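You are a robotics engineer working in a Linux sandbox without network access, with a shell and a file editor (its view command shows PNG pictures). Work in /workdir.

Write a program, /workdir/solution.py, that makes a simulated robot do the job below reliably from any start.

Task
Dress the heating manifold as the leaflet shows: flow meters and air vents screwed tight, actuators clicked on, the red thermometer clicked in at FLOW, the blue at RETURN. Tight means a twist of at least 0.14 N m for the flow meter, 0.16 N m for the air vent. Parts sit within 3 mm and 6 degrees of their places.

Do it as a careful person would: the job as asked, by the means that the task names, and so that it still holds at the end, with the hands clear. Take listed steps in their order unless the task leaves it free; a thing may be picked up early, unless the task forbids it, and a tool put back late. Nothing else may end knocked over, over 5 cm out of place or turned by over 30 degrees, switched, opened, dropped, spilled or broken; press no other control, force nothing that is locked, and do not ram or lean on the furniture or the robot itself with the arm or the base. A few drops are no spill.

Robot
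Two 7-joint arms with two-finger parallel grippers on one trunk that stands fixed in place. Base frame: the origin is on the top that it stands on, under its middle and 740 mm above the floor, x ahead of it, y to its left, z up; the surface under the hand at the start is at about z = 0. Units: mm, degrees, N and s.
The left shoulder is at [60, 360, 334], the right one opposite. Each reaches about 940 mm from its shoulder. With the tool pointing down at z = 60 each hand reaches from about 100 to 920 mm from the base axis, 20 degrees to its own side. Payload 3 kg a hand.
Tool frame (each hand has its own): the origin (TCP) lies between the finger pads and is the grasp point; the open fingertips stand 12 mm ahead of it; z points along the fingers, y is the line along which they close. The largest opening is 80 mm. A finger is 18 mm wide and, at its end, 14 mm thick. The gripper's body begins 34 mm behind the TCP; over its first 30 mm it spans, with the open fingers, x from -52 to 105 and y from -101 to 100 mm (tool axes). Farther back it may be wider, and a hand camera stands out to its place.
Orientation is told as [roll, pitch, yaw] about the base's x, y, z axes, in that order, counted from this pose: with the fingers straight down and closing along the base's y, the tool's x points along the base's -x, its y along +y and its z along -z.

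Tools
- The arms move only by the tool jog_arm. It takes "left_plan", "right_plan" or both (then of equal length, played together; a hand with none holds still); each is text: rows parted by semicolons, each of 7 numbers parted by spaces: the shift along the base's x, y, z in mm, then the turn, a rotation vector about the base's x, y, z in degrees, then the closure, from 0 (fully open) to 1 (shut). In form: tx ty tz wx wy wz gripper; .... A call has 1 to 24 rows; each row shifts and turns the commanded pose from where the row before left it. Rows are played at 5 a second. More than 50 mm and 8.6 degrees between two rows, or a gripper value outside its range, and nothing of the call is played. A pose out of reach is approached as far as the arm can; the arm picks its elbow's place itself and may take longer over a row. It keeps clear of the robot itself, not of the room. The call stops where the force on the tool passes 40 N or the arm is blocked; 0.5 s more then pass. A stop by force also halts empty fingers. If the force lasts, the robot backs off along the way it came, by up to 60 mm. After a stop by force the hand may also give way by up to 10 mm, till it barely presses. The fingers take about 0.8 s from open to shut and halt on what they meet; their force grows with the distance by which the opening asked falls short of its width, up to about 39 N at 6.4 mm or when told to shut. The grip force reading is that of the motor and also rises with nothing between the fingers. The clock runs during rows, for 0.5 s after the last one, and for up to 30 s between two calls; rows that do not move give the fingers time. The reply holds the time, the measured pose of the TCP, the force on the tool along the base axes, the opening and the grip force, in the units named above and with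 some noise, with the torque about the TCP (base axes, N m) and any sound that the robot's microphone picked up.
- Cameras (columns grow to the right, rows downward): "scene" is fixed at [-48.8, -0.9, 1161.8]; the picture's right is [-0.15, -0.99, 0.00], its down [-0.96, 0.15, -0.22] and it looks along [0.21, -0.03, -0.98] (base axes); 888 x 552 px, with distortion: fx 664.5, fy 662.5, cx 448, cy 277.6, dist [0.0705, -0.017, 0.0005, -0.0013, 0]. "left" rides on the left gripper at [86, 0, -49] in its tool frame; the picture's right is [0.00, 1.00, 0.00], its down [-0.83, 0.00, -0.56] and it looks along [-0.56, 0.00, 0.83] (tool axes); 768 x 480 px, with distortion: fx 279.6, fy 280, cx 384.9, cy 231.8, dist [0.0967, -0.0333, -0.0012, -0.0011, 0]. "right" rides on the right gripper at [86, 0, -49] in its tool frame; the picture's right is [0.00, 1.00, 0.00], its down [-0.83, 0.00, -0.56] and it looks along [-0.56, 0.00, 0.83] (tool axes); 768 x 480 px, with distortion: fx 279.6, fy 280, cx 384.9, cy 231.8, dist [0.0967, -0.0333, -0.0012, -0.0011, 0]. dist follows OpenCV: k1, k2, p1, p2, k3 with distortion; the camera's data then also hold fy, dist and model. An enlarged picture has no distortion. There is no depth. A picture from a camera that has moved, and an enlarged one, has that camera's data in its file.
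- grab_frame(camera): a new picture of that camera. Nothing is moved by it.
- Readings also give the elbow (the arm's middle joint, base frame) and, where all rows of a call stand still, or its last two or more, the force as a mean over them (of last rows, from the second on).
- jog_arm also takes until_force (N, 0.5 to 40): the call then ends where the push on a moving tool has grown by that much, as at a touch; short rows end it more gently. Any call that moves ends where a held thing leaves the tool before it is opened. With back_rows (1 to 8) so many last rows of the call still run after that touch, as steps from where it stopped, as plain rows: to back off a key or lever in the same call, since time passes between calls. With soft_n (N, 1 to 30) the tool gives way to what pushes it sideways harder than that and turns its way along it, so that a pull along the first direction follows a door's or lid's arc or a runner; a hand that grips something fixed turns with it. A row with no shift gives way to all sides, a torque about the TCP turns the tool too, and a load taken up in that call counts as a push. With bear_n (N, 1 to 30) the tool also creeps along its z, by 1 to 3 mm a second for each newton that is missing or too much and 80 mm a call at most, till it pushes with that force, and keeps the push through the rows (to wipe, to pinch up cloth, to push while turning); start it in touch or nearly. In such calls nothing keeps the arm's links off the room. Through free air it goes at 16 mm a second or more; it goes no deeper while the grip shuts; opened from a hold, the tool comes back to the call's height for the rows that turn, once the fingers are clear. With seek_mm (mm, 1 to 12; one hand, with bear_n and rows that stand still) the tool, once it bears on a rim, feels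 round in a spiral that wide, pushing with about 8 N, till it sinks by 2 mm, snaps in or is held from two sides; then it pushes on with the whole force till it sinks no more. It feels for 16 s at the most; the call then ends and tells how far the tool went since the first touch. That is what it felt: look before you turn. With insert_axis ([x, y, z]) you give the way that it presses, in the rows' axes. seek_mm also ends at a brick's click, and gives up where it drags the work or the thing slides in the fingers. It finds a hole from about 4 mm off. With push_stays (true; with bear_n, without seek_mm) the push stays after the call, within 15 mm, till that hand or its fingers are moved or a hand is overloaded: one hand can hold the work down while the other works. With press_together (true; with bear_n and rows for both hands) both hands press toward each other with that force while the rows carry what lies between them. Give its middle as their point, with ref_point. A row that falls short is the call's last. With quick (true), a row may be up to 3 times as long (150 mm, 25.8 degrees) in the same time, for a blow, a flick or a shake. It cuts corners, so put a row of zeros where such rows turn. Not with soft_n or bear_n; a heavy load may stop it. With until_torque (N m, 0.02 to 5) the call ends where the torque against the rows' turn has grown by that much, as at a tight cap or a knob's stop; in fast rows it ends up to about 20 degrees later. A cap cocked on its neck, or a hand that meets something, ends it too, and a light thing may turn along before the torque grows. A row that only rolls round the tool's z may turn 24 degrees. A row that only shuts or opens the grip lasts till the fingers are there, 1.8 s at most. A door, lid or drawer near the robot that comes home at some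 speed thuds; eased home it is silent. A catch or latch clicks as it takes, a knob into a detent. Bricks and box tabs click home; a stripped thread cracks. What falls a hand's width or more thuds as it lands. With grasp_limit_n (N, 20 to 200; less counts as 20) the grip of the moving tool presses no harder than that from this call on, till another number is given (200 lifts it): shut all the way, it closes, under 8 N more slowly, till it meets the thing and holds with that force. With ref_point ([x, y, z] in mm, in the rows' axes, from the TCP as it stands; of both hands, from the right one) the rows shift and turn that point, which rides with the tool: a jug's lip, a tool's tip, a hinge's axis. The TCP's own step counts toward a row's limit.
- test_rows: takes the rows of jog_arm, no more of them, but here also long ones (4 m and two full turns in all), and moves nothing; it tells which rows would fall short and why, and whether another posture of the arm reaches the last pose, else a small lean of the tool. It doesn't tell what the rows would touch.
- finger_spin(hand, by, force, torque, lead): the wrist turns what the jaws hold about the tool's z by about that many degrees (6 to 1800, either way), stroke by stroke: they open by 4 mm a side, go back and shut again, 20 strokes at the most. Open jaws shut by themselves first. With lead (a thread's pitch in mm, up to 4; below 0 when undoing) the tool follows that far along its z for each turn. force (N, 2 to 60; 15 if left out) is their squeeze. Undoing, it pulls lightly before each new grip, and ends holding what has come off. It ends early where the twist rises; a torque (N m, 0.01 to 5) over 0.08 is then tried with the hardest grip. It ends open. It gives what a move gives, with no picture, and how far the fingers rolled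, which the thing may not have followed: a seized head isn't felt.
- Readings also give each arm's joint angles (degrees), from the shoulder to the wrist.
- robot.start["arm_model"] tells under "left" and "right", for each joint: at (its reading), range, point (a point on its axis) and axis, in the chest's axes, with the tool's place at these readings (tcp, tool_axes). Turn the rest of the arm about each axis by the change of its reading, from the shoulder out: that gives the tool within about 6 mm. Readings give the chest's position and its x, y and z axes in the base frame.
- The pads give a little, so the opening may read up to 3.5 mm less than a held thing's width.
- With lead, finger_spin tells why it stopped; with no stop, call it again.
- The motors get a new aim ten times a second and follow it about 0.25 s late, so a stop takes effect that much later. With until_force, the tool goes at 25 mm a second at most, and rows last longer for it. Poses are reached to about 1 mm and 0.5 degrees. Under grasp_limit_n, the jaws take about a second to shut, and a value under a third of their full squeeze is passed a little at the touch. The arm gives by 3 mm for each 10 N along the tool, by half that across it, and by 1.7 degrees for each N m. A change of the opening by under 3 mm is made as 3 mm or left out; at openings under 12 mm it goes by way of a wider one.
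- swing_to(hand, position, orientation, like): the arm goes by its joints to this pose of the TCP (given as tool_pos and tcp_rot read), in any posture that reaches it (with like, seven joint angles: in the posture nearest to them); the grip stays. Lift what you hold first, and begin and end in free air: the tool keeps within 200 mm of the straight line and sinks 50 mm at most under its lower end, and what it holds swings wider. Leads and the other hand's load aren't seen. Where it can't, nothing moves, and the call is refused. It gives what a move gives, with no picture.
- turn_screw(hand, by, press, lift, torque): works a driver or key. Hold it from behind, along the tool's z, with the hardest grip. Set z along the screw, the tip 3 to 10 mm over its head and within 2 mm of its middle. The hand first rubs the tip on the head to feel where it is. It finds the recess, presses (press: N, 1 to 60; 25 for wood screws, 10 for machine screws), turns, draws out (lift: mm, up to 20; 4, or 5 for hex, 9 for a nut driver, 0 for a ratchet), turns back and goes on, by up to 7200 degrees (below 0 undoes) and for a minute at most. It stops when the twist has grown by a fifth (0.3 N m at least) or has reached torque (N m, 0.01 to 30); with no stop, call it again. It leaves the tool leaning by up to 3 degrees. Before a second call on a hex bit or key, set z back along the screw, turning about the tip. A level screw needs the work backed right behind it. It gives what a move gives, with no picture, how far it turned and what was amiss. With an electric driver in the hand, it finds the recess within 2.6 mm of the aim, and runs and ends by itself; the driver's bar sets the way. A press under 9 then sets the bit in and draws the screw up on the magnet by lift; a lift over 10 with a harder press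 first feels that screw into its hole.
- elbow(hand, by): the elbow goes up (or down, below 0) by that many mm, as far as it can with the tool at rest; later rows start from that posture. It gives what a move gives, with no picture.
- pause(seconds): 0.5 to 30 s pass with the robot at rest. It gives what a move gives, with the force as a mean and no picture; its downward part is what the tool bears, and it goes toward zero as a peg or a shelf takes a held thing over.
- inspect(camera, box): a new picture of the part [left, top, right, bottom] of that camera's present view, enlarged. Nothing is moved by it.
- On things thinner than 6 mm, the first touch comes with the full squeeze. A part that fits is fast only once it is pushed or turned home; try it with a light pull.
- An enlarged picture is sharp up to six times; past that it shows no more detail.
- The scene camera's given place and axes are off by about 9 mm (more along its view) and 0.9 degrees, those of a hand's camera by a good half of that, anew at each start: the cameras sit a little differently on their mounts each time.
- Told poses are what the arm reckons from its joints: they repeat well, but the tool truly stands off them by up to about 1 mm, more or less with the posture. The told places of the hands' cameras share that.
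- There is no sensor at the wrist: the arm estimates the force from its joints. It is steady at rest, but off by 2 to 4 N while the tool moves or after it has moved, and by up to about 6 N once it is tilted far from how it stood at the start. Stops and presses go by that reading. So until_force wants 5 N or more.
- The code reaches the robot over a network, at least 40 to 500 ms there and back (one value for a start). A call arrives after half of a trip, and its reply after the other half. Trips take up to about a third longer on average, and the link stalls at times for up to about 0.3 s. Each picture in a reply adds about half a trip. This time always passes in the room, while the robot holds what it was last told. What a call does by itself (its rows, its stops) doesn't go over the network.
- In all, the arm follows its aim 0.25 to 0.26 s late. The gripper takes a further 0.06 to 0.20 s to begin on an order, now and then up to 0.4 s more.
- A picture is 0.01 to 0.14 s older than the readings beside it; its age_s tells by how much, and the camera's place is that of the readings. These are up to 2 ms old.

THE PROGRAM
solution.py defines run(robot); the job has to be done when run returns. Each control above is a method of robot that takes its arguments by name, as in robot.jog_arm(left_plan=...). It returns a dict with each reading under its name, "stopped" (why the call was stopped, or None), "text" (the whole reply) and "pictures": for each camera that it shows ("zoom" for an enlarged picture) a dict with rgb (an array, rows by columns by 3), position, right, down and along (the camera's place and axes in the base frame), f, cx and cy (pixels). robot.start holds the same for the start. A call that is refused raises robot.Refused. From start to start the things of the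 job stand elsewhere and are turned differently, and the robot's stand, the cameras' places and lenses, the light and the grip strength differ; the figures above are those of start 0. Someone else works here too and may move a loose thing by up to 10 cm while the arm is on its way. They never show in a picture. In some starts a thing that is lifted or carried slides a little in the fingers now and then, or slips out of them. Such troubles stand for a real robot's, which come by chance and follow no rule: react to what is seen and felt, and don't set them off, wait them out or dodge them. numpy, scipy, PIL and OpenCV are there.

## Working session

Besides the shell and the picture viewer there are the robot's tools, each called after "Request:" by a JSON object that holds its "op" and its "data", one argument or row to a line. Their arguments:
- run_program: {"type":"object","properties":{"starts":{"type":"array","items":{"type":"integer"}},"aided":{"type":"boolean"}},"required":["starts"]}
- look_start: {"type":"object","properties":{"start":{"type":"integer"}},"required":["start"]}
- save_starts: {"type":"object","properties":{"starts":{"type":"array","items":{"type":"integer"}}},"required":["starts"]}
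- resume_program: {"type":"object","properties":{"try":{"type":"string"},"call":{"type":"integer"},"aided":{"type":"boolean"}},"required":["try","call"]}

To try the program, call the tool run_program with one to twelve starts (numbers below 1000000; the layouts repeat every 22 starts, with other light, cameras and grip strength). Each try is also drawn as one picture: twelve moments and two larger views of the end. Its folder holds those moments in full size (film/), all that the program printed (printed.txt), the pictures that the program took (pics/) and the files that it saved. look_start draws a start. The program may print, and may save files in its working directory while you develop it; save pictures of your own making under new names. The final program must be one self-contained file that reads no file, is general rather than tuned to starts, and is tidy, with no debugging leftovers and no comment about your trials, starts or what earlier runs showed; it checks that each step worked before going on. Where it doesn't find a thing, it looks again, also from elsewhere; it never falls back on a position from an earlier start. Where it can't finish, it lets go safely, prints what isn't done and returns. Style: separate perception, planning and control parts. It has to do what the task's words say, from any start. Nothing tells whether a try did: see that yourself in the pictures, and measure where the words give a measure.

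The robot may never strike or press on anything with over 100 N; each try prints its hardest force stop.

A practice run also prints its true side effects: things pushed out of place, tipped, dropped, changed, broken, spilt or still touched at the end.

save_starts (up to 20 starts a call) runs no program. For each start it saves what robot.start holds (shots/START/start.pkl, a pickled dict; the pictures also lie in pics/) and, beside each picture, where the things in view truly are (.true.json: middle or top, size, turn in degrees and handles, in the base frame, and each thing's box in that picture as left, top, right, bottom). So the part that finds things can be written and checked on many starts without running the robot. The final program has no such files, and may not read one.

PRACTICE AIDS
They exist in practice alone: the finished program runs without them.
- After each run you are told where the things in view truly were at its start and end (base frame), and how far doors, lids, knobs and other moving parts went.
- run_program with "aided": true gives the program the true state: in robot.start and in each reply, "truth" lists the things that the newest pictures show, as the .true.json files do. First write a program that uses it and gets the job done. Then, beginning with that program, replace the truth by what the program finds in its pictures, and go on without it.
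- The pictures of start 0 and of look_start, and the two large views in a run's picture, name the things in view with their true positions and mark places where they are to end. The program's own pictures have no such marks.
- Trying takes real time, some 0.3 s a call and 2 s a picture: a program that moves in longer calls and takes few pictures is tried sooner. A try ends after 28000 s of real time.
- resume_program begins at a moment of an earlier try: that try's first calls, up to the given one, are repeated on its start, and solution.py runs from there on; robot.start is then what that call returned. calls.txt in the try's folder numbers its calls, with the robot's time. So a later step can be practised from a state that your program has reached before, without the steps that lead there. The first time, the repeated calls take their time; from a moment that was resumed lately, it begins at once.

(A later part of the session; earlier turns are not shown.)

```bash
cd /workdir; cat src/40_chain.py src/45_world.py
```

```text
# ======================================================================================
# Planning
# ======================================================================================


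class Chain:
    """Kinematics of one arm. The first three axes meet in the shoulder, the fifth and sixth in the wrist."""

    MARGIN = 4.0
    EASE = np.array([20, 20, 20, 8, 20, 15, 20])

    def __init__(self, model, chest):
        self.zero = np.array(model["at"], float)
        self.low, self.high = np.array(model["range"], float).T + [[self.MARGIN], [-self.MARGIN]]
        self.points = chest(model["point"])
        self.axes = unit(np.array(model["axis"]) @ chest.R.T)
        self.tool = chest * Pose(model["tcp"], Rotation.from_matrix(np.transpose(model["tool_axes"])).as_matrix())
        self.shoulder = self.points[0]
        self.neutral = np.array([10.0, -25.0, 0.0, 135.0, 0.0, 80.0, 0.0])

    def forward(self, q):
        """The tool's pose and each joint's point."""
        R, shift, points = np.eye(3), np.zeros(3), np.empty((7, 3))
        for i, change in enumerate(q - self.zero):
            points[i] = R @ self.points[i] + shift
            R = R @ turn(self.axes[i] * change)
            shift = points[i] - R @ self.points[i]
        return Pose(shift, R) * self.tool, points

    def _pair(self, i, a, b, branch):
        """Turns of joints i and i + 1 that together take a to b."""
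        u, v = self.axes[i], self.axes[i + 1]
        rest = np.sum(a * a, -1) - (b @ u) ** 2 - (a @ v) ** 2
        between = np.outer(b @ u, u) + np.outer(a @ v, v) + np.outer(branch * np.sqrt(rest), np.cross(u, v))
        return angle_about(u, between, b), angle_about(v, a, between)

    def _postures(self, target, rolls):
        """All postures that reach a pose of the tool with the last joint at one of the given angles."""
        shoulder, elbow, wrist, flange = self.points[[0, 3, 4, 6]]
        roll, hand_branch, arm_branch = grid(rolls, [1, -1], [1, -1]).T
        change = np.zeros((7, len(roll)))
        change[6] = roll - self.zero[6]
        motion = target * self.tool.inverse()
        R = motion.R @ turns(self.axes[6], -change[6])
        upper, lower, reach = shoulder - elbow, wrist - elbow, shoulder - motion(flange) - R @ (wrist - flange)
        with np.errstate(invalid="ignore"):
            cosine = (upper @ upper + lower @ lower - np.sum(reach * reach, 1)) / 2
            opening = np.degrees(np.arccos(cosine / np.linalg.norm(upper) / np.linalg.norm(lower)))
            change[3] = angle_about(self.axes[3], lower, upper) - opening
            unbend = turns(self.axes[3], -change[3])
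            change[4:6] = self._pair(4, np.einsum("nij,ni->nj", R, reach), unbend @ upper - lower, hand_branch)
            R = R @ turns(self.axes[5], -change[5]) @ turns(self.axes[4], -change[4]) @ unbend
            change[0:2] = self._pair(0, np.tile(self.axes[2], (len(R), 1)), R @ self.axes[2], arm_branch)
            twist = turns(self.axes[1], -change[1]) @ turns(self.axes[0], -change[0]) @ R
            change[2] = angle_about(self.axes[2], self.axes[1], twist @ self.axes[1])
            middle = (self.low + self.high) / 2
            q = (self.zero + change.T - middle + 180) % 360 - 180 + middle
            return q[np.all((q >= self.low) & (q <= self.high), 1)]

    def awkwardness(self, q):
        """Grows with the elbow's swing to the side, the wrist's twist and the nearness of a joint's limit."""
        tight = ramp(np.minimum(q - self.low, self.high - q), self.EASE, 0)
        swing = np.abs(q[..., 2]) * ramp(np.abs(q[..., 1]), -1, 10)
        return swing / 60 + np.abs(q[..., 4]) / 200 + np.sum(tight ** 2, -1)

    def solve(self, target, near=None):
        """The easiest posture for a pose of the tool, or the one nearest to a given posture; None if out of reach."""
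        rolls = np.arange(self.low[6], self.high[6], 3) if near is None else near[6] + span(45, 3)
        for _ in range(2):
            found = self._postures(target, rolls)
            if not len(found):
                return None
            q = found[np.argmin(self.awkwardness(found) if near is None else np.sum((found - near) ** 2, 1))]
            rolls = q[6] + span(3, 0.125)
        return q


@dataclass(eq=False)
class Part:
    kind: Kind
    pose: Pose
    seated: bool = False

    @property
    def solids(self):
        return [solid.moved(self.pose) for solid in self.kind.solids]

    @property
    def middle(self):
        return self.kind.middle(self.pose)


@cache
def hand_points(opening):
    return np.vstack([solid.surface(11) for solid in HAND] + [solid.surface(7) for solid in fingers(opening)])


def load_points(kind, pose):
    return pose(np.vstack([solid.surface(7) for solid in kind.solids]))


class Obstacles:
    """A set of solids, and how far points keep from them."""

    FAR = 60.0

    def __init__(self, solids):
        self.solids = solids
        self.p, self.R = (np.array([getattr(solid.pose, name) for solid in solids]) for name in "pR")
        self.half = np.array([solid.half for solid in solids])

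    def _box_gaps(self, points):
        local = np.abs((points - self.p[:, None]) @ self.R)
        return np.linalg.norm(np.maximum(local - self.half[:, None], 0), axis=2)

    def gap(self, points, radii=0.0):
        """The least distance between the solids and balls round the points, FAR at the most."""
        cells = np.round(points / 50)
        _, first = np.unique(cells @ [1e6, 1e3, 1], return_index=True)
        bounds = self._box_gaps(cells[first] * 50).min(1) - 44 - np.max(radii)
        least = self.FAR
        for i in np.argsort(bounds):
            if bounds[i] >= least or least < 0:
                break
            least = min(least, np.min(self.solids[i].distance(points) - radii))
        return least


class World:
    """Everything that is known to be on the table, and where the arms are."""

    def __init__(self, chains):
        self.chains, self.joints = chains, {}
        self.manifold, self.leaflet, self.parts = None, None, []
        self.surveyed = False
        self.barred = {side: [] for side in HANDS}

    def furniture(self):
        if self.manifold is None:
            return list(STAND)
        leaflet = [Leaflet.solid(self.leaflet)] if self.leaflet else []
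        return STAND + self.manifold.solids + leaflet

    def unknown(self):
        """Room that has to stay free until it has been looked at."""
        if self.surveyed:
            return []
        low = Solid.box((-200, 900), (-900, 900), (-50, 90))
        if self.manifold is None:
            return [low, Solid.box((590, 900), (-900, 900), (0, 280)), Solid.box((-200, 900), (-900, -520), (0, 2000))]
        return [low, Leaflet.solid((self.manifold.pose * Leaflet.USUAL).shifted(-20 * EX), wider=150)]

    def parked(self, side):
        """A folded posture high above the arm's own base, with the hand's flat side toward the wall."""
        return np.array([-5.0 if side == "left" else 5.0, -45.0, 0.0, 100.0, 0.0, 55.0, -90.0])

    def arm_solids(self, side, parked=False):
        joints = self.parked(side) if parked else self.joints[side]
        tool, points = self.chains[side].forward(joints)
        links = [Solid.rod(a - 50 * unit(b - a), b + 50 * unit(b - a), radius)
                 for a, b, radius in ((points[0], points[3], 90), (points[3], points[4], 80))]
        pivot = 130 * direction(joints[0] + 90)
        return links + [Solid.rod(points[0] - pivot, points[0] + pivot, 65), Solid.rod(tool.at(12), tool.at(-270), 115)]

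    def things(self, but=()):
        """The solids of all that stands on the table."""
        fittings = self.manifold.fittings if self.manifold else []
        return (self.furniture() + [Solid.rod(pose.p, pose.at(shape.height), shape.radius) for shape, pose in fittings]
                + [solid for part in self.parts if part not in but for solid in part.solids])

    def obstacles(self, side):
        """What one arm has to keep clear of."""
        return self.things() + self.unknown() + self.arm_solids(other(side))

    def loose(self, kind):
        return [part for part in self.parts if part.kind is kind and not part.seated]

    def missing(self):
        """The kinds of which not all parts have been found."""
        return [kind for kind in KINDS if sum(part.kind is kind for part in self.parts) < kind.count]


def other(side):
    return HANDS[1 - HANDS.index(side)]


def arm_gap(chain, q, obstacles):
    """How far the elbow, the forearm and the wrist keep from the table and the obstacles."""
    tool, points = chain.forward(q)
    elbow, wrist = points[3], points[4]
    balls = np.vstack([np.linspace(elbow, wrist, 7), tool.at(-210), tool([40, -40, -135]), tool([40, 40, -135])])
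    radii = np.array([80, 80, 75, 70, 70, 70, 65, 60, 35, 35])
    return min(obstacles.gap(balls, radii), np.min(balls[:, 2] - radii))


class Router:
    """Finds ways for one arm through free air, as postures that are joined by straight lines in joint space."""

    GAP = 15.0

    def __init__(self, world, side, body, shunned=()):
        self.chain, self.body, self.shunned = world.chains[side], body, shunned
        self.for_arm, self.for_hand = Obstacles(world.obstacles(side)), Obstacles(world.obstacles(side) + KEEP_OUT)

    def gap(self, q):
        if any(np.linalg.norm(q - posture) < 14 for posture in self.shunned):
            return -np.inf
        points = self.chain.forward(q)[0](self.body)
        return min(self.for_hand.gap(points), points[:, 2].min(), arm_gap(self.chain, q, self.for_arm))

    def _leg(self, a, b):
        """Postures along a straight leg, closer together where it passes near something; None if it is blocked."""
        count = int(np.abs(b - a).max() / 4) + 2
        line = np.linspace(a, b, count)
        ends = [min(self.GAP, self.gap(q)) - 2 for q in (a, b)]
        stops, last, least = [], a, np.inf
        for i, q in enumerate(line[1:], 1):
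            gap = self.gap(q)
            if gap < min(self.GAP, ends[0] + 2 * i, ends[1] + 2 * (count - 1 - i)):
                return None
            least = min(least, gap)
            if i == count - 1 or np.abs(q - last)[:6].max() > (60 if least >= Obstacles.FAR else 25):
                stops.append(q)
                last, least = q, np.inf
        return stops

    def _raised(self, q, height):
        """A posture like q with the tool at a height, and drawn in toward the arm's easy reach."""
        tool, shoulder = self.chain.forward(q)[0], self.chain.shoulder
        out = (tool.p - shoulder) * [1, 1, 0]
        reach = np.linalg.norm(out)
        pull = unit(out) * (np.clip(reach, 400, 480) - reach) * ramp(height, 200, 320)
        return self.chain.solve(tool.shifted(pull + max(0.0, height - tool.p[2]) * UP), q)

    def _simple_ways(self, start, goal):
        ways = [[]]
        for height in (200, 280, 380):
            first, last = self._raised(start, height), self._raised(goal, height)
            ways += [[first], [last], [first, last]]
        ways += [[*way[:1], self.chain.neutral, *way[1:]] for way in ways[::3]]
        return [way for way in ways if all(q is not None for q in way)]

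    def _explored_ways(self, start, goal):
        """Grows a tree of free legs from either end until the two meet."""
        random, trees = np.random.default_rng(0), ([[start]], [[goal]])
        for i in range(600):
            own, far = trees[i % 2], trees[1 - i % 2]
            aim = random.choice([start, goal, self.chain.neutral]) + random.normal(0, [35, 25, 20, 25, 50, 35, 50])
            path = min(own, key=lambda path: np.linalg.norm(path[-1] - aim))
            q = np.clip(path[-1] + 40 * unit(aim - path[-1]), self.chain.low, self.chain.high)
            if self.gap(q) > self.GAP and self._leg(path[-1], q):
                own.append([*path, q])
                meeting = min(far, key=lambda path: np.linalg.norm(path[-1] - q))
                if self._leg(q, meeting[-1]):
                    way = [*path[1:], q, *meeting[:0:-1]]
                    yield way[::-1] if i % 2 else way

    def route(self, start, goal):
        for way in itertools.chain(self._simple_ways(start, goal), self._explored_ways(start, goal)):
            stops = []
            for a, b in itertools.pairwise([start, *way, goal]):
                leg = self._leg(a, b)
                if leg is None:
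                    break
                stops += leg
            else:
                return stops
        return None


def camera_over(target, distance, heading, lean):
    """The tool's pose with which its camera looks at a point, leaning from straight down toward a heading."""
    R = turn(heading * UP) @ turn((angle_between(HAND_CAMERA.axis, UP) - lean) * EY) @ TOOL_DOWN
    return Pose(target - R @ HAND_CAMERA.at(distance), R)


def vantages(world, side, target, distance, heading, lean, body):
    """Postures from which a hand camera sees a point, the nearest to the wanted view first."""
    router, found = Router(world, side, body), []
    for swing, tip, back in grid([0, 30, -30, 60, -60, 90, -90], [0, 12, 25], [1, 1.25]):
        tool = camera_over(target, distance * back, heading + swing, lean + tip)
        found.append((abs(swing) / 60 + tip / 20 + (back - 1) * 3, tool))
    for _, tool in sorted(found, key=lambda entry: entry[0]):
        q = router.chain.solve(tool)
        if q is None or router.chain.awkwardness(q) > 1 or router.gap(q) < 35:
            continue
        if min(solid.first_hit(tool(HAND_CAMERA.p), (target - tool(HAND_CAMERA.p))[None])[0]
               for solid in world.furniture()) > 0.9:
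            yield q
```

```bash
cd /workdir; cat src/50_plan.py
```

```text
@dataclass(frozen=True)
class Grip:
    """Fingers across a part: its width between them, the height on its axis where they meet it, how far they lean
    from the axis (the camera goes toward the top) and how far ahead of the TCP the axis passes.
    On a lying part they may come down skewed about the vertical, to swing it into line as they shut, or rolled
    about its axis. On the table the part is let go with its axis at the tilt of release."""

    width: float
    height: float
    tilt: float = 0.0
    ahead: float = 0.0
    release: float = 0.0
    skew: float = 0.0
    roll: float = 0.0

    @cached_property
    def held(self):
        """The part's pose in the tool's frame."""
        R = turn(self.tilt * EY) @ TOOL_DOWN
        return Pose(self.height * UP - self.ahead * R[:, 2], R).inverse()

    @property
    def straddle(self):
        """The opening at which the fingers first touch the part."""
        skew = np.radians(abs(self.skew))
        return self.width / np.cos(skew) + 18 * np.tan(skew)

    @property
    def cost(self):
        """Skewed, slanted and shallow grips are less sure."""
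        slant = abs(np.sin(np.radians(2 * self.tilt))) / 4
        return (abs(self.skew) + abs(self.roll)) / 50 + slant + ramp(self.ahead, 6, 12)

    def taking(self, kind, pose, pitch=10):
        """The poses of the tool in which it may take a part."""
        if abs(pose.axis[2]) > 0.95:
            spins = () if self.skew or self.roll else range(0, 360, pitch)
        else:
            side = unit(np.cross(pose.axis, UP))
            pose = Pose(pose.p, np.column_stack([np.cross(side, pose.axis), side, pose.axis]))
            spins = (self.roll, self.roll + 180)
        tools = [pose * Pose(np.zeros(3), turn(spin * UP)) * self.held.inverse() for spin in spins]
        return [tool.turned(turn(self.skew * UP), tool.p) for tool in tools]

    def leaving(self, kind, taken, spot, heading):
        """The part's pose as it is let go at a spot, and the poses of the tool that have it there."""
        goal = kind.resting(spot, heading, self.release)
        return goal, replace(self, skew=0.0, roll=0.0).taking(kind, goal, 20)


@dataclass(frozen=True)
class Pinch:
    """Fingers that close along a part that lies at a tilt, from one opening down to a width, with the TCP ahead of
    the part's middle and above it. A leaning thermometer rises onto its rim between them."""

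    width: float
    straddle: float
    along: float
    above: float
    release: float
    cost = 0.8

    def taking(self, kind, pose):
        if abs(angle_between(pose.axis, UP) - self.release) > 15:
            return []
        heading = heading_of(pose.axis)
        tcp = kind.middle(pose) + self.along * direction(heading) + self.above * UP
        return [Pose(tcp, turn((heading + side + skew) * UP) @ turn(lean * EY) @ TOOL_DOWN)
                for side, skew, lean in grid([90, -90], [0, 12, -12], span(24, 6))]

    def leaving(self, kind, taken, spot, heading):
        goal = kind.resting(spot, heading, self.release)
        return goal, [tool for tool in self.taking(kind, goal) if np.allclose(
            turn(-heading * UP) @ tool.R, turn(-heading_of(taken[0].axis) * UP) @ taken[1].R, atol=0.01)]


def fingertip_room(lean, above, roll=0.0, width=0.0):
    """How far to draw leaning fingers back from a point so that their tips stay clear of the ground below it."""
    lean, roll = np.radians(np.abs([lean, roll]))
    return max(0.0, 12 + 9 * np.tan(lean) + (width / 2 + 18) * np.tan(roll) - (above - 1.6) / np.cos(lean) / np.cos(roll))


def upright_grips(width, height, ground=0.0):
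    return [Grip(width, height, tilt, fingertip_room(tilt, height - ground)) for tilt in (0, 15, -15, 25, -25, 35, 45)]


def lying_grips(kind, width, height, tilts, release, lying=None, skews=(0,), rolls=(0,)):
    """Grips on a part that rests at a tilt, its usual one unless another is given."""
    rests = [kind.tilts[0] if lying is None else lying, release]
    above = [kind.resting(np.zeros(3), 0, rest).at(height)[2] for rest in rests]
    return [Grip(width, height, tilt, max(fingertip_room(rests[0] - abs(tilt), above[0], roll, width),
                                          fingertip_room(rests[1] - abs(tilt), above[1])), release, skew, roll)
            for skew, roll, tilt in grid(skews, rolls, tilts) if not (skew and roll)]


def cross_grips(kind, width, height, skews, rolls):
    """Grips with which a lying part is moved as it lies."""
    return lying_grips(kind, width, height, (90, -90, 70, -70, 110, -110), kind.tilts[0],
                       skews=(0, *skews, *-np.array(skews)), rolls=(0, *rolls, *-np.array(rolls)))


# Grips with which a part can be fitted, put on its foot elsewhere, and laid down elsewhere; the best come first.
FITTING = {METER: [Grip(16, 44)], VENT: [Grip(32, 37)], COLLAR: [Grip(34, 20)], RING: [Grip(33, 14)],
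           ACTUATOR: [Grip(41, 38)], **{kind: upright_grips(40, 28, 18.4) + [Grip(40, 25, 60, 3)] for kind in DIALS}}
STANDING = {METER: upright_grips(16, 44) + lying_grips(METER, 16, 42, (72, 77, 67), 0),
            VENT: upright_grips(32, 35) + lying_grips(VENT, 32, 34, (63, 55, 70), 0, rolls=(0, 15, -15)),
            ACTUATOR: upright_grips(41, 36) + lying_grips(ACTUATOR, 41, 35, (63, 55, 70), 0, rolls=(0, 15, -15)),
            COLLAR: upright_grips(34, 12) + lying_grips(COLLAR, 34, 8, (75, 65), 32, rolls=(0, 15, -15)),
            RING: upright_grips(33, 9.5) + lying_grips(RING, 33, 5.5, (75, 65), 32, rolls=(0, 15, -15)),
            RED_DIAL: [], BLUE_DIAL: []}
SHIFTING = {METER: [*cross_grips(METER, 16, 36, (20, 40, 55), ()), *cross_grips(METER, 16, 46, (20, 40), ()),
                    *cross_grips(METER, 24, 11, (20, 40), (12,)), Pinch(54, 58, 0, 4, 96.7), Pinch(54, 58, 0, 9, 96.7)],
            VENT: [*cross_grips(VENT, 32, 28, (20, 40), (12, 24)), Pinch(54, 56, 0, 2, 90), Pinch(54, 56, 0, 9, 90)],
            ACTUATOR: [*cross_grips(ACTUATOR, 41, 26, (20, 35), (12, 24)), Pinch(34, 56, 0, -6, 90),
                       *lying_grips(ACTUATOR, 41, 16, (143, 150), 95, lying=180)],
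            COLLAR: [*cross_grips(COLLAR, 34, 8, (), (15,)), Pinch(16, 22, 0, 5, 90), Pinch(16, 22, 0, 18, 90)],
            RING: [*cross_grips(RING, 33, 5.5, (), (15,)), Pinch(11, 18, 0, 5, 90), Pinch(11, 18, 0, 18, 90)],
            **{kind: [*lying_grips(kind, 40, 25, (48, -48, 30, -30, 70, -70), 48.4), Pinch(14, 70, 22, 24.5, 48.4),
                      *lying_grips(kind, 40, 25, (155,), 100, lying=180), Pinch(14, 24, 9, 18, 90)] for kind in DIALS}}


@dataclass(eq=False)
class Seat:
    """Where a part ends, and the shape and pose of what it goes over or into there."""

    name: str
    kind: Kind
    pose: Pose
    guide: Lathe
    base: Pose
    part: Part = None

    @property
    def mouth(self):
        """How far above its place the part meets the guide."""
        return self.base.at(self.guide.height)[2] - self.pose.p[2]

    @property
    def drop(self):
        """How far above its place the part is let go: a flow meter is longer than the fingers."""
        return 5.0 if self.kind is COLLAR else 0.0


def leaflet_steps(manifold):
    """All seats, in the leaflet's order."""
    bars = {"FLOW": manifold.FLOW, "RETURN": manifold.RETURN}

    def row(kind, guide, bar):
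        bases = [manifold.on_bar(bars[bar], y) for y in manifold.CIRCUITS]
        return [Seat(f"{kind.name} {i}", kind, base, guide, base) for i, base in enumerate(bases, 1)]

    def end(kind, guide, bar, y, height):
        return Seat(f"{kind.name} at {bar}", kind, manifold.on_bar(bars[bar], y, height), guide,
                    manifold.on_bar(bars[bar], y))

    return [*row(METER, manifold.METER_STUD, "FLOW"),
            *(end(VENT, manifold.VENT_STUD, bar, manifold.VENT_END, 0.0) for bar in bars),
            *row(COLLAR, METER, "FLOW"),
            *(end(kind, manifold.WELL, bar, manifold.WELL_END, 1.6) for kind, bar in zip((RED_DIAL, BLUE_DIAL), bars)),
            *row(RING, manifold.VALVE, "RETURN"), *row(ACTUATOR, RING, "RETURN")]


@dataclass
class Stop:
    """A pose of the tool that is reached straight down from a posture above it, with the jaws at an opening."""

    tool: Pose
    rise: float
    joints: np.ndarray
    opening: float
    cost: float

    @property
    def hover(self):
        return self.tool.shifted(self.rise * UP)


@dataclass
class Move:
    """One part is taken up and brought to a goal, where it is let go: its seat, or a better place on the table."""

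    side: str
    part: Part
    grip: Grip | Pinch
    pick: Stop
    goal: Pose
    put: Stop
    seat: Seat = None

    @property
    def held(self):
        return self.put.tool.inverse() * self.goal

    @property
    def strain(self):
        """How hard the part is to take."""
        return self.pick.cost + self.grip.cost

    @property
    def cost(self):
        return self.strain + self.put.cost


class Reach:
    """The stops that one arm has among some solids, with the other arm parked."""

    RISE = 65.0

    def __init__(self, world, side, solids):
        self.side, self.chain, self.barred = side, world.chains[side], world.barred[side]
        solids = solids + world.arm_solids(other(side), parked=True)
        self.for_arm, self.for_hand = Obstacles(solids), Obstacles(solids + KEEP_OUT)

    def _room(self, tool, width, rise):
        """The gap that the hand keeps beside things on its way down, and the play of its jaws; None if it touches."""
        if tool.axis[2] > -0.25 or any(tool.is_near(barred, 15, 12) for barred in self.barred):
            return None
        best = None
        for play in (5, 8, 14):
            points = tool(hand_points(round(width + play)))
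            if width + play > 80 or points[:, 2].min() < 1 or self.for_hand.gap(points) < 1:
                break
            room = self.for_hand.gap(np.vstack([points + up * UP for up in (6, rise / 2, rise)]))
            if room > play / 3:
                best = room, play
        return best

    def _stop(self, tool, opening, rise, cost):
        low = self.chain.solve(tool)
        high = None if low is None else self.chain.solve(tool.shifted(rise * UP), low)
        if high is None or np.abs(high - low).max() > 35:
            return None
        gap = min(arm_gap(self.chain, q, self.for_arm) for q in (low, high))
        awkward = max(self.chain.awkwardness(q) for q in (low, high))
        if gap < 8 or awkward > 3:
            return None
        return Stop(tool, rise, high, opening, cost + awkward + ramp(gap, 30, 8) / 2 + abs(low[6] + 45) / 600)

    def stop(self, tools, width, rise=RISE):
        """The easiest stop at one of some poses of the tool, round something of a width; None if there is none."""
        free = [(ramp(room[0], 14, 2) + 4 / room[1] - 0.3, width + room[1], tool)
                for tool in tools if (room := self._room(tool, width, rise))]
        best = None
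        for cost, opening, tool in sorted(free, key=lambda entry: entry[0]):
            if best and best.cost < cost + 0.15:
                break
            stop = self._stop(tool, opening, rise, cost)
            if stop and (best is None or stop.cost < best.cost):
                best = stop
        return best

    def free_spots(self, near):
        """Places on the table with room round them, those near a point and in easy reach first."""
        spots = grid(np.arange(180, 620, 50), np.arange(-550, 551, 50), [0])
        room = np.min([solid.distance(spots + 12 * UP) for solid in self.for_hand.solids], 0)
        reach = np.linalg.norm((spots - self.chain.shoulder)[:, :2], axis=1)
        cost = np.linalg.norm(spots - near, axis=1) / 400 + np.abs(reach - 440) / 150 + 2 * ramp(room, 130, 55)
        order = np.argsort(cost)
        return [tuple(spot) for spot in spots[order][room[order] > 55]]


class Planner:
    """Chooses the next move toward filling a seat: fit a part, else stand one up, else shift one into the open.
    If the seat's turn has not come yet, the seats before it count as filled by then."""

    def __init__(self, world, seat, before=()):
        self.world, self.seat = world, seat
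        coming = [solid for earlier in before for solid in Part(earlier.kind, earlier.pose).solids]
        gone = [part for kind in {earlier.kind for earlier in before} - {seat.kind} for part in world.loose(kind)]
        self.now = cache(lambda side, part: Reach(world, side, world.things([part])))
        self.then = cache(lambda side, part: Reach(world, side, world.things([part, *gone]) + coming))
        self.seating, self.handy = cache(self.seating), cache(self.handy)

    def seating(self, side, part, grip):
        """The stop at which an arm has a part over the seat."""
        seat = self.seat
        tools = grip.taking(seat.kind, seat.pose.shifted(seat.drop * UP), 4)
        return self.then(side, part).stop(tools, grip.width, seat.mouth - seat.drop + 48)

    def fits(self, part, pose):
        """Ways to fit a part from a pose; more slanted grips are tried only while none is easy."""
        moves = []
        for grip in FITTING[part.kind]:
            for side in HANDS:
                pick = self.then(side, part).stop(grip.taking(part.kind, pose), grip.straddle)
                if pick and (put := self.seating(side, part, grip)):
                    moves.append(Move(side, part, grip, pick, self.seat.pose.shifted(self.seat.drop * UP), put, self.seat))
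            if any(move.cost < 1.2 for move in moves):
                break
        return moves

    def picks(self, grips, part, pose, reach):
        """The easiest ways to take a part up with one of some grips, a few for each arm."""
        ways = []
        for side in HANDS:
            found = []
            for grip in sorted(grips, key=lambda grip: grip.cost):
                if sum(strain < grip.cost + 0.2 for strain, *_ in found) >= 3:
                    break
                if pick := reach(side, part).stop(grip.taking(part.kind, pose), grip.straddle):
                    found.append((pick.cost + grip.cost, side, grip, pick))
            ways += sorted(found, key=lambda entry: entry[0])[:3]
        return sorted(ways, key=lambda entry: entry[0])

    def handy(self, part, spot, heading, tilt):
        """Whether a part that rests at a spot is easy to fit from there, or to stand up for fitting."""
        pose = part.kind.resting(spot, heading, tilt)
        if any(move.pick.cost < 1 and move.put.cost < 1.8 for move in self.fits(part, pose)):
            return True
        return tilt > 0 and any(pick.cost < 1 for *_, pick in self.picks(STANDING[part.kind], part, pose, self.then))

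    def _relocations(self, grips, part, pose):
        """Ways to bring a part to a handy spot with the easiest of some grips that will do."""
        kind = part.kind
        for _, side, grip, pick in self.picks(grips, part, pose, self.now):
            reach, moves, tilt = self.now(side, part), [], kind.settled(grip.release)
            headings = range(0, 360, 45) if grip.release else (0,)
            for spot, heading in itertools.product(reach.free_spots(pose.p)[:20 if tilt else 50], headings):
                goal, tools = grip.leaving(kind, (pose, pick.tool), spot, heading)
                put = reach.stop(tools, grip.straddle)
                if put and put.cost < 1.6 and self.handy(part, spot, heading if tilt else 0, tilt):
                    moves.append(Move(side, part, grip, pick, goal, put))
                    if put.cost < 0.7 or len(moves) == 5:
                        break
            if moves:
                return moves
        return []

    def stands(self, part, pose):
        return self._relocations(STANDING[part.kind], part, pose)

    def shifts(self, part, pose):
        return self._relocations(SHIFTING[part.kind], part, pose)

    def next_move(self, parts, fitting=True):
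        """The easiest move for one of the parts. One that has to be followed by others counts as harder."""
        if not any(self.seating(side, parts[0], grip) for grip in FITTING[self.seat.kind] for side in HANDS):
            return None
        found = []
        for more, ways in ((0, self.fits), (2, self.stands), (4, self.shifts))[not fitting:]:
            if any(extra + move.strain < more + 0.5 for extra, move in found):
                break
            found += [(more, move) for part in parts for move in ways(part, part.pose)]
        return min(found, key=lambda entry: entry[0] + entry[1].cost)[1] if found else None

    def within_reach(self, part):
        """Whether there will be any way to take a part when the seat's turn has come."""
        grips = FITTING[part.kind] + STANDING[part.kind] + SHIFTING[part.kind]
        return any((pick := self.then(side, part).stop(grip.taking(part.kind, part.pose), grip.straddle))
                   and pick.cost + grip.cost < 1.6 for grip in grips for side in HANDS)
```

```bash
cd /workdir; cat src/60_arm.py src/70_crew.py
```

```text
# ======================================================================================
# Control
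# ======================================================================================

STILL = np.zeros(6)


class Trouble(Exception):
    """A step did not go as planned."""


class OutOfReach(Trouble):
    """An arm cannot get to where it was sent."""


@dataclass
class Load:
    """What a gripper holds: the part, its pose in the tool's frame and its width between the fingers."""

    part: Part
    held: Pose
    width: float


class Link:
    """Passes calls to the robot, and keeps its newest readings and what it has heard."""

    def __init__(self, robot):
        self.robot = robot
        self.readings, self.heard = dict(robot.start), ""

    def __call__(self, name, **arguments):
        try:
            reply = getattr(self.robot, name)(**arguments)
        except self.robot.Refused as refusal:
            raise Trouble(f"{name} was refused: {refusal}") from None
        if "time" in reply:
            self.readings = reply
            self.heard += "".join(line for line in reply["text"].splitlines() if line.startswith("heard"))
        return reply


class Arm:
    """One arm with its gripper and its camera. Its aim is the pose that it was last told to hold."""

    def __init__(self, link, side):
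        self.link, self.side, self.camera = link, side, Camera()
        start = link.robot.start
        chest = Pose(start["chest position"], np.transpose(start["chest axes"]))
        self.chain = Chain(start["arm_model"][side], chest)
        self.aim, self.opening = self.pose, self.width
        self.load, self.manifold = None, None

    def _read(self, name):
        return np.array(self.link.readings[f"{self.side}_{name}"], float)

    @property
    def pose(self):
        R = Rotation.from_euler("xyz", self._read("tcp_rot"), degrees=True).as_matrix()
        return Pose(self._read("tool_pos"), R @ TOOL_DOWN)

    @property
    def joints(self):
        return self._read("joint angles")

    @property
    def width(self):
        return float(self._read("grip_width"))

    def jog(self, rows, **options):
        closure = np.clip(1 - self.opening / 80, 0, 1)
        plan = ";".join(" ".join(f"{value:.3f}" for value in (*row, closure)) for row in rows)
        reply = self.link("jog_arm", **{f"{self.side}_plan": plan}, **options)
        for row in rows:
            self.aim = Pose(self.aim.p + row[:3], turn(row[3:]) @ self.aim.R)
        if reply["stopped"] or "bear_n" in options or not self.pose.is_near(self.aim, 4, 3):
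            self.aim = self.pose
        self._check_load()
        return reply

    def line(self, target, step=30.0, **options):
        """Moves straight toward a pose."""
        offset = self.aim.offset_to(target)
        count = int(max(np.linalg.norm(offset[:3]) / step, np.linalg.norm(offset[3:]) / 8)) + 1
        self.jog([offset / count] * min(count, 23) + [STILL], **options)

    def settle(self, target):
        """Moves straight through free air to a pose, as exactly as the arm can."""
        self.line(target)
        if not self.pose.is_near(target, 1.3, 1):
            self.aim = self.pose
            self.line(target)
        if not self.pose.is_near(target, 2, 1.5):
            raise OutOfReach(f"the {self.side} arm does not get to its place")

    def roll(self, angle):
        """Turns the tool about its own axis, the way that tightens a screw if the angle is positive."""
        count = int(abs(angle) / 15) + 1
        self.jog([np.r_[0, 0, 0, self.aim.axis * angle / count]] * count + [STILL])

    def push(self, force, rows=8, **options):
        """Bears straight down with a force."""
        self.jog([STILL] * rows, bear_n=force, insert_axis=[0, 0, -1], **options)

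    def spin(self, angle, **options):
        """Turns a screw in by strokes and ends open; tells whether the twist rose."""
        reply = self.link("finger_spin", hand=self.side, by=round(angle), **options)
        self.aim, self.opening = self.pose, self.width
        return any(word in (reply["stopped"] or "") for word in ("twist", "too hard"))

    def swing(self, q):
        """Goes to a posture by the joints. A swing that is refused is made in halves, and a short one by rows."""
        target = self.chain.forward(q)[0]
        rpy = Rotation.from_matrix(target.R @ TOOL_DOWN.T).as_euler("xyz", degrees=True)
        try:
            reply = self.link("swing_to", hand=self.side, position=target.p.round(2).tolist(),
                              orientation=rpy.round(3).tolist(), like=np.round(q, 1).tolist())
            self.aim = target if self.pose.is_near(target, 4, 3) and not reply["stopped"] else self.pose
        except Trouble:
            if np.abs(q - self.joints).max() > 12:
                self.swing((self.joints + q) / 2)
                self.swing(q)
            else:
                self.line(target)
        self._check_load()
        if not self.pose.is_near(target, 10, 5):
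            raise OutOfReach(f"the {self.side} arm stopped on its way")

    def _check_load(self):
        if self.load and self.width < self.load.width / 2:
            name, self.load = self.load.part.kind.name, None
            raise Trouble(f"the {name} slipped out of the fingers")

    def grip(self, force=200):
        self.opening = 0.0
        self.jog([STILL] * 2, grasp_limit_n=force)

    def open(self, width):
        self.load, self.opening = None, width
        self.jog([STILL] * 2)

    def _view(self, picture, screens):
        return View(picture, self.camera, [solid.moved(self.pose) for solid in fingers(self.width)] + screens)

    def picture(self, screens):
        return self._view(self.link("grab_frame", camera=self.side)["pictures"][self.side], screens)

    def close_up(self, point, radius, screens):
        """An enlarged picture of a ball round a point."""
        lens = self._view(self.link.robot.start["pictures"][self.side], [])
        local = (self.pose * HAND_CAMERA * self.camera.error).local(point)
        half = np.minimum(lens.focal[0] * radius / max(local[2], 20) * np.array([1.6, 1]), lens.size / 2)
        middle = np.clip(lens.image(local), half, lens.size - half)
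        box = np.round(np.r_[middle - half, middle + half]).astype(int).tolist()
        return self._view(self.link("inspect", camera=self.side, box=box)["pictures"]["zoom"], screens)


class Crew:
    """The two arms in their world: moving through free air and looking about."""

    SURVEY = {"left": ((235, 330, 18), (-30, 330, 3), (-50, 120, 3), (170, 110, 3)),
              "right": ((235, -480, 18), (-20, -480, 3), (-50, -230, 3), (200, -240, 12))}

    def __init__(self, robot):
        self.link = Link(robot)
        self.arms = {side: Arm(self.link, side) for side in HANDS}
        self.world = World({side: arm.chain for side, arm in self.arms.items()})
        self.doubted = []

    def note_postures(self):
        self.world.joints = {side: arm.joints for side, arm in self.arms.items()}

    def body(self, arm):
        hand = hand_points(round(arm.width))
        return np.vstack([hand, load_points(arm.load.part.kind, arm.load.held)]) if arm.load else hand

    def travel(self, arm, goal):
        """Goes to a posture through free air, and by another way if the first one is blocked."""
        shunned = []
        while len(shunned) < 3:
            self.note_postures()
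            stops = Router(self.world, arm.side, self.body(arm), shunned).route(arm.joints, goal)
            if stops is None:
                break
            try:
                for q in stops:
                    arm.swing(q)
                return
            except OutOfReach:
                if np.abs(arm.joints - goal).max() < 12:
                    break
                shunned.append(arm.joints + 15 * unit(q - arm.joints))
        raise OutOfReach(f"the {arm.side} arm finds no free way")

    def park(self, arm):
        goal = self.world.parked(arm.side)
        if np.abs(arm.joints - goal).max() > 8:
            self.travel(arm, goal)

    def screens(self, arm, but=None):
        """What may hide things from a hand camera; the parts count only where one of them is looked at."""
        self.note_postures()
        parts = [] if but is None else [solid for part in self.world.parts if part not in but for solid in part.solids]
        return self.world.furniture() + self.world.arm_solids(other(arm.side)) + parts

    def face(self, arm, target, distance, heading, lean):
        """Brings a hand camera to look at a point; tells whether it got there."""
        self.note_postures()
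        options = vantages(self.world, arm.side, target, distance, heading, lean, self.body(arm))
        for q in itertools.islice(options, 3):
            try:
                self.travel(arm, q)
            except Trouble:
                continue
            arm.jog([STILL])
            return True
        return False

    def take_turn(self, arm):
        """Gives the table to one arm."""
        self.park(self.arms[other(arm.side)])

    def _sweep(self, arm):
        """Wide pictures of this arm's half of the table."""
        self.take_turn(arm)
        return [arm.picture(self.screens(arm)) for x, y, lean in self.SURVEY[arm.side]
                if self.face(arm, self.world.manifold.pose([x, y, 0]), 330, 0, lean)]

    def _circle(self, arm):
        """Wide and enlarged pictures of the manifold from three sides."""
        wide, close = [], []
        middle, way = self.world.manifold.pose(Manifold.MIDDLE), 1 if arm.side == "right" else -1
        for heading, radius in ((0, 125), (90, 160), (170, 125)):
            if self.face(arm, middle, 250, way * heading, 24):
                wide.append(arm.picture(self.screens(arm)))
                close.append(arm.close_up(middle, radius, self.screens(arm)))
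        return wide, close

    def _spot_manifold(self):
        """Finds the manifold roughly: in the scene camera, with the arms out of the way if need be, else by hand."""
        scene = View(self.link.robot.start["pictures"]["scene"], Camera())
        learn_table(scene.camera, [scene])
        if manifold := find_manifold([scene]):
            return manifold
        for arm in self.arms.values():
            self.park(arm)
        if manifold := find_manifold([View(self.link("grab_frame", camera="scene")["pictures"]["scene"], scene.camera)]):
            return manifold
        for arm in self.arms.values():
            self.take_turn(arm)
            if self.face(arm, np.array([350.0, 0, 0]), 450, 0, 20):
                view = arm.picture(self.screens(arm))
                learn_table(arm.camera, [view])
                if manifold := find_manifold([view]):
                    return manifold
        raise Trouble("the manifold is nowhere to be seen")

    def survey(self):
        """Finds the manifold, the leaflet and the parts, and calibrates both hand cameras on the manifold."""
        world, wide, close = self.world, {}, {}
        world.manifold = self._spot_manifold()
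        for side, arm in self.arms.items():
            sweep, (circle, close[side]) = self._sweep(arm), self._circle(arm)
            wide[side] = sweep + circle
            learn_table(arm.camera, wide[side])
        rough = find_manifold(sum(wide.values(), [])) or world.manifold
        for side, arm in self.arms.items():
            arm.manifold = calibrate(arm.camera, wide[side] + close[side], rough)
        left, right = (arm.manifold.pose for arm in self.arms.values())
        world.manifold = Manifold(flat_pose(*(left.p + right.p)[:2] / 2, heading_of(left.R[:, 0] + right.R[:, 0])))
        world.leaflet = find_leaflet(sum(wide.values(), []), world.manifold)
        world.surveyed = True
        self._recount([view.behind(world.furniture()) for side in HANDS for view in wide[side] + close[side]])

    def _recount(self, views, middle=None, reach=(360, 650)):
        """Forgets the loose parts that the pictures show to be gone, and notes those that were missing."""
        world = self.world
        middle = [340, world.manifold.pose.p[1]] if middle is None else middle
        world.parts = [part for part in world.parts if part.seated or not is_gone(views, part.kind, part.pose)]
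        for _, kind, pose in find_parts(views, world.manifold, world.missing(), middle, reach, world.things()):
            doubts = sum(part.kind is kind and np.linalg.norm(part.middle - kind.middle(pose)) < 8
                         for part in self.doubted)
            if kind in world.missing() and doubts < 2:
                world.parts.append(Part(kind, pose))

    def doubt(self, part):
        """A close look did not show a part where it was thought to be."""
        self.world.parts.remove(part)
        self.doubted.append(Part(part.kind, part.pose))

    def search_near(self, arm, point):
        """Looks from two sides at the table round a point."""
        point = np.r_[point[:2], 0]
        self.take_turn(arm)
        heading = heading_of(point - arm.chain.shoulder)
        views = [arm.picture(self.screens(arm)) for swing in (-45, 45) if self.face(arm, point, 260, heading + swing, 12)]
        self._recount(views, point, (170, 170))

    def search_everywhere(self):
        self._recount([view for arm in self.arms.values() for view in self._sweep(arm) + self._circle(arm)[0]])
```

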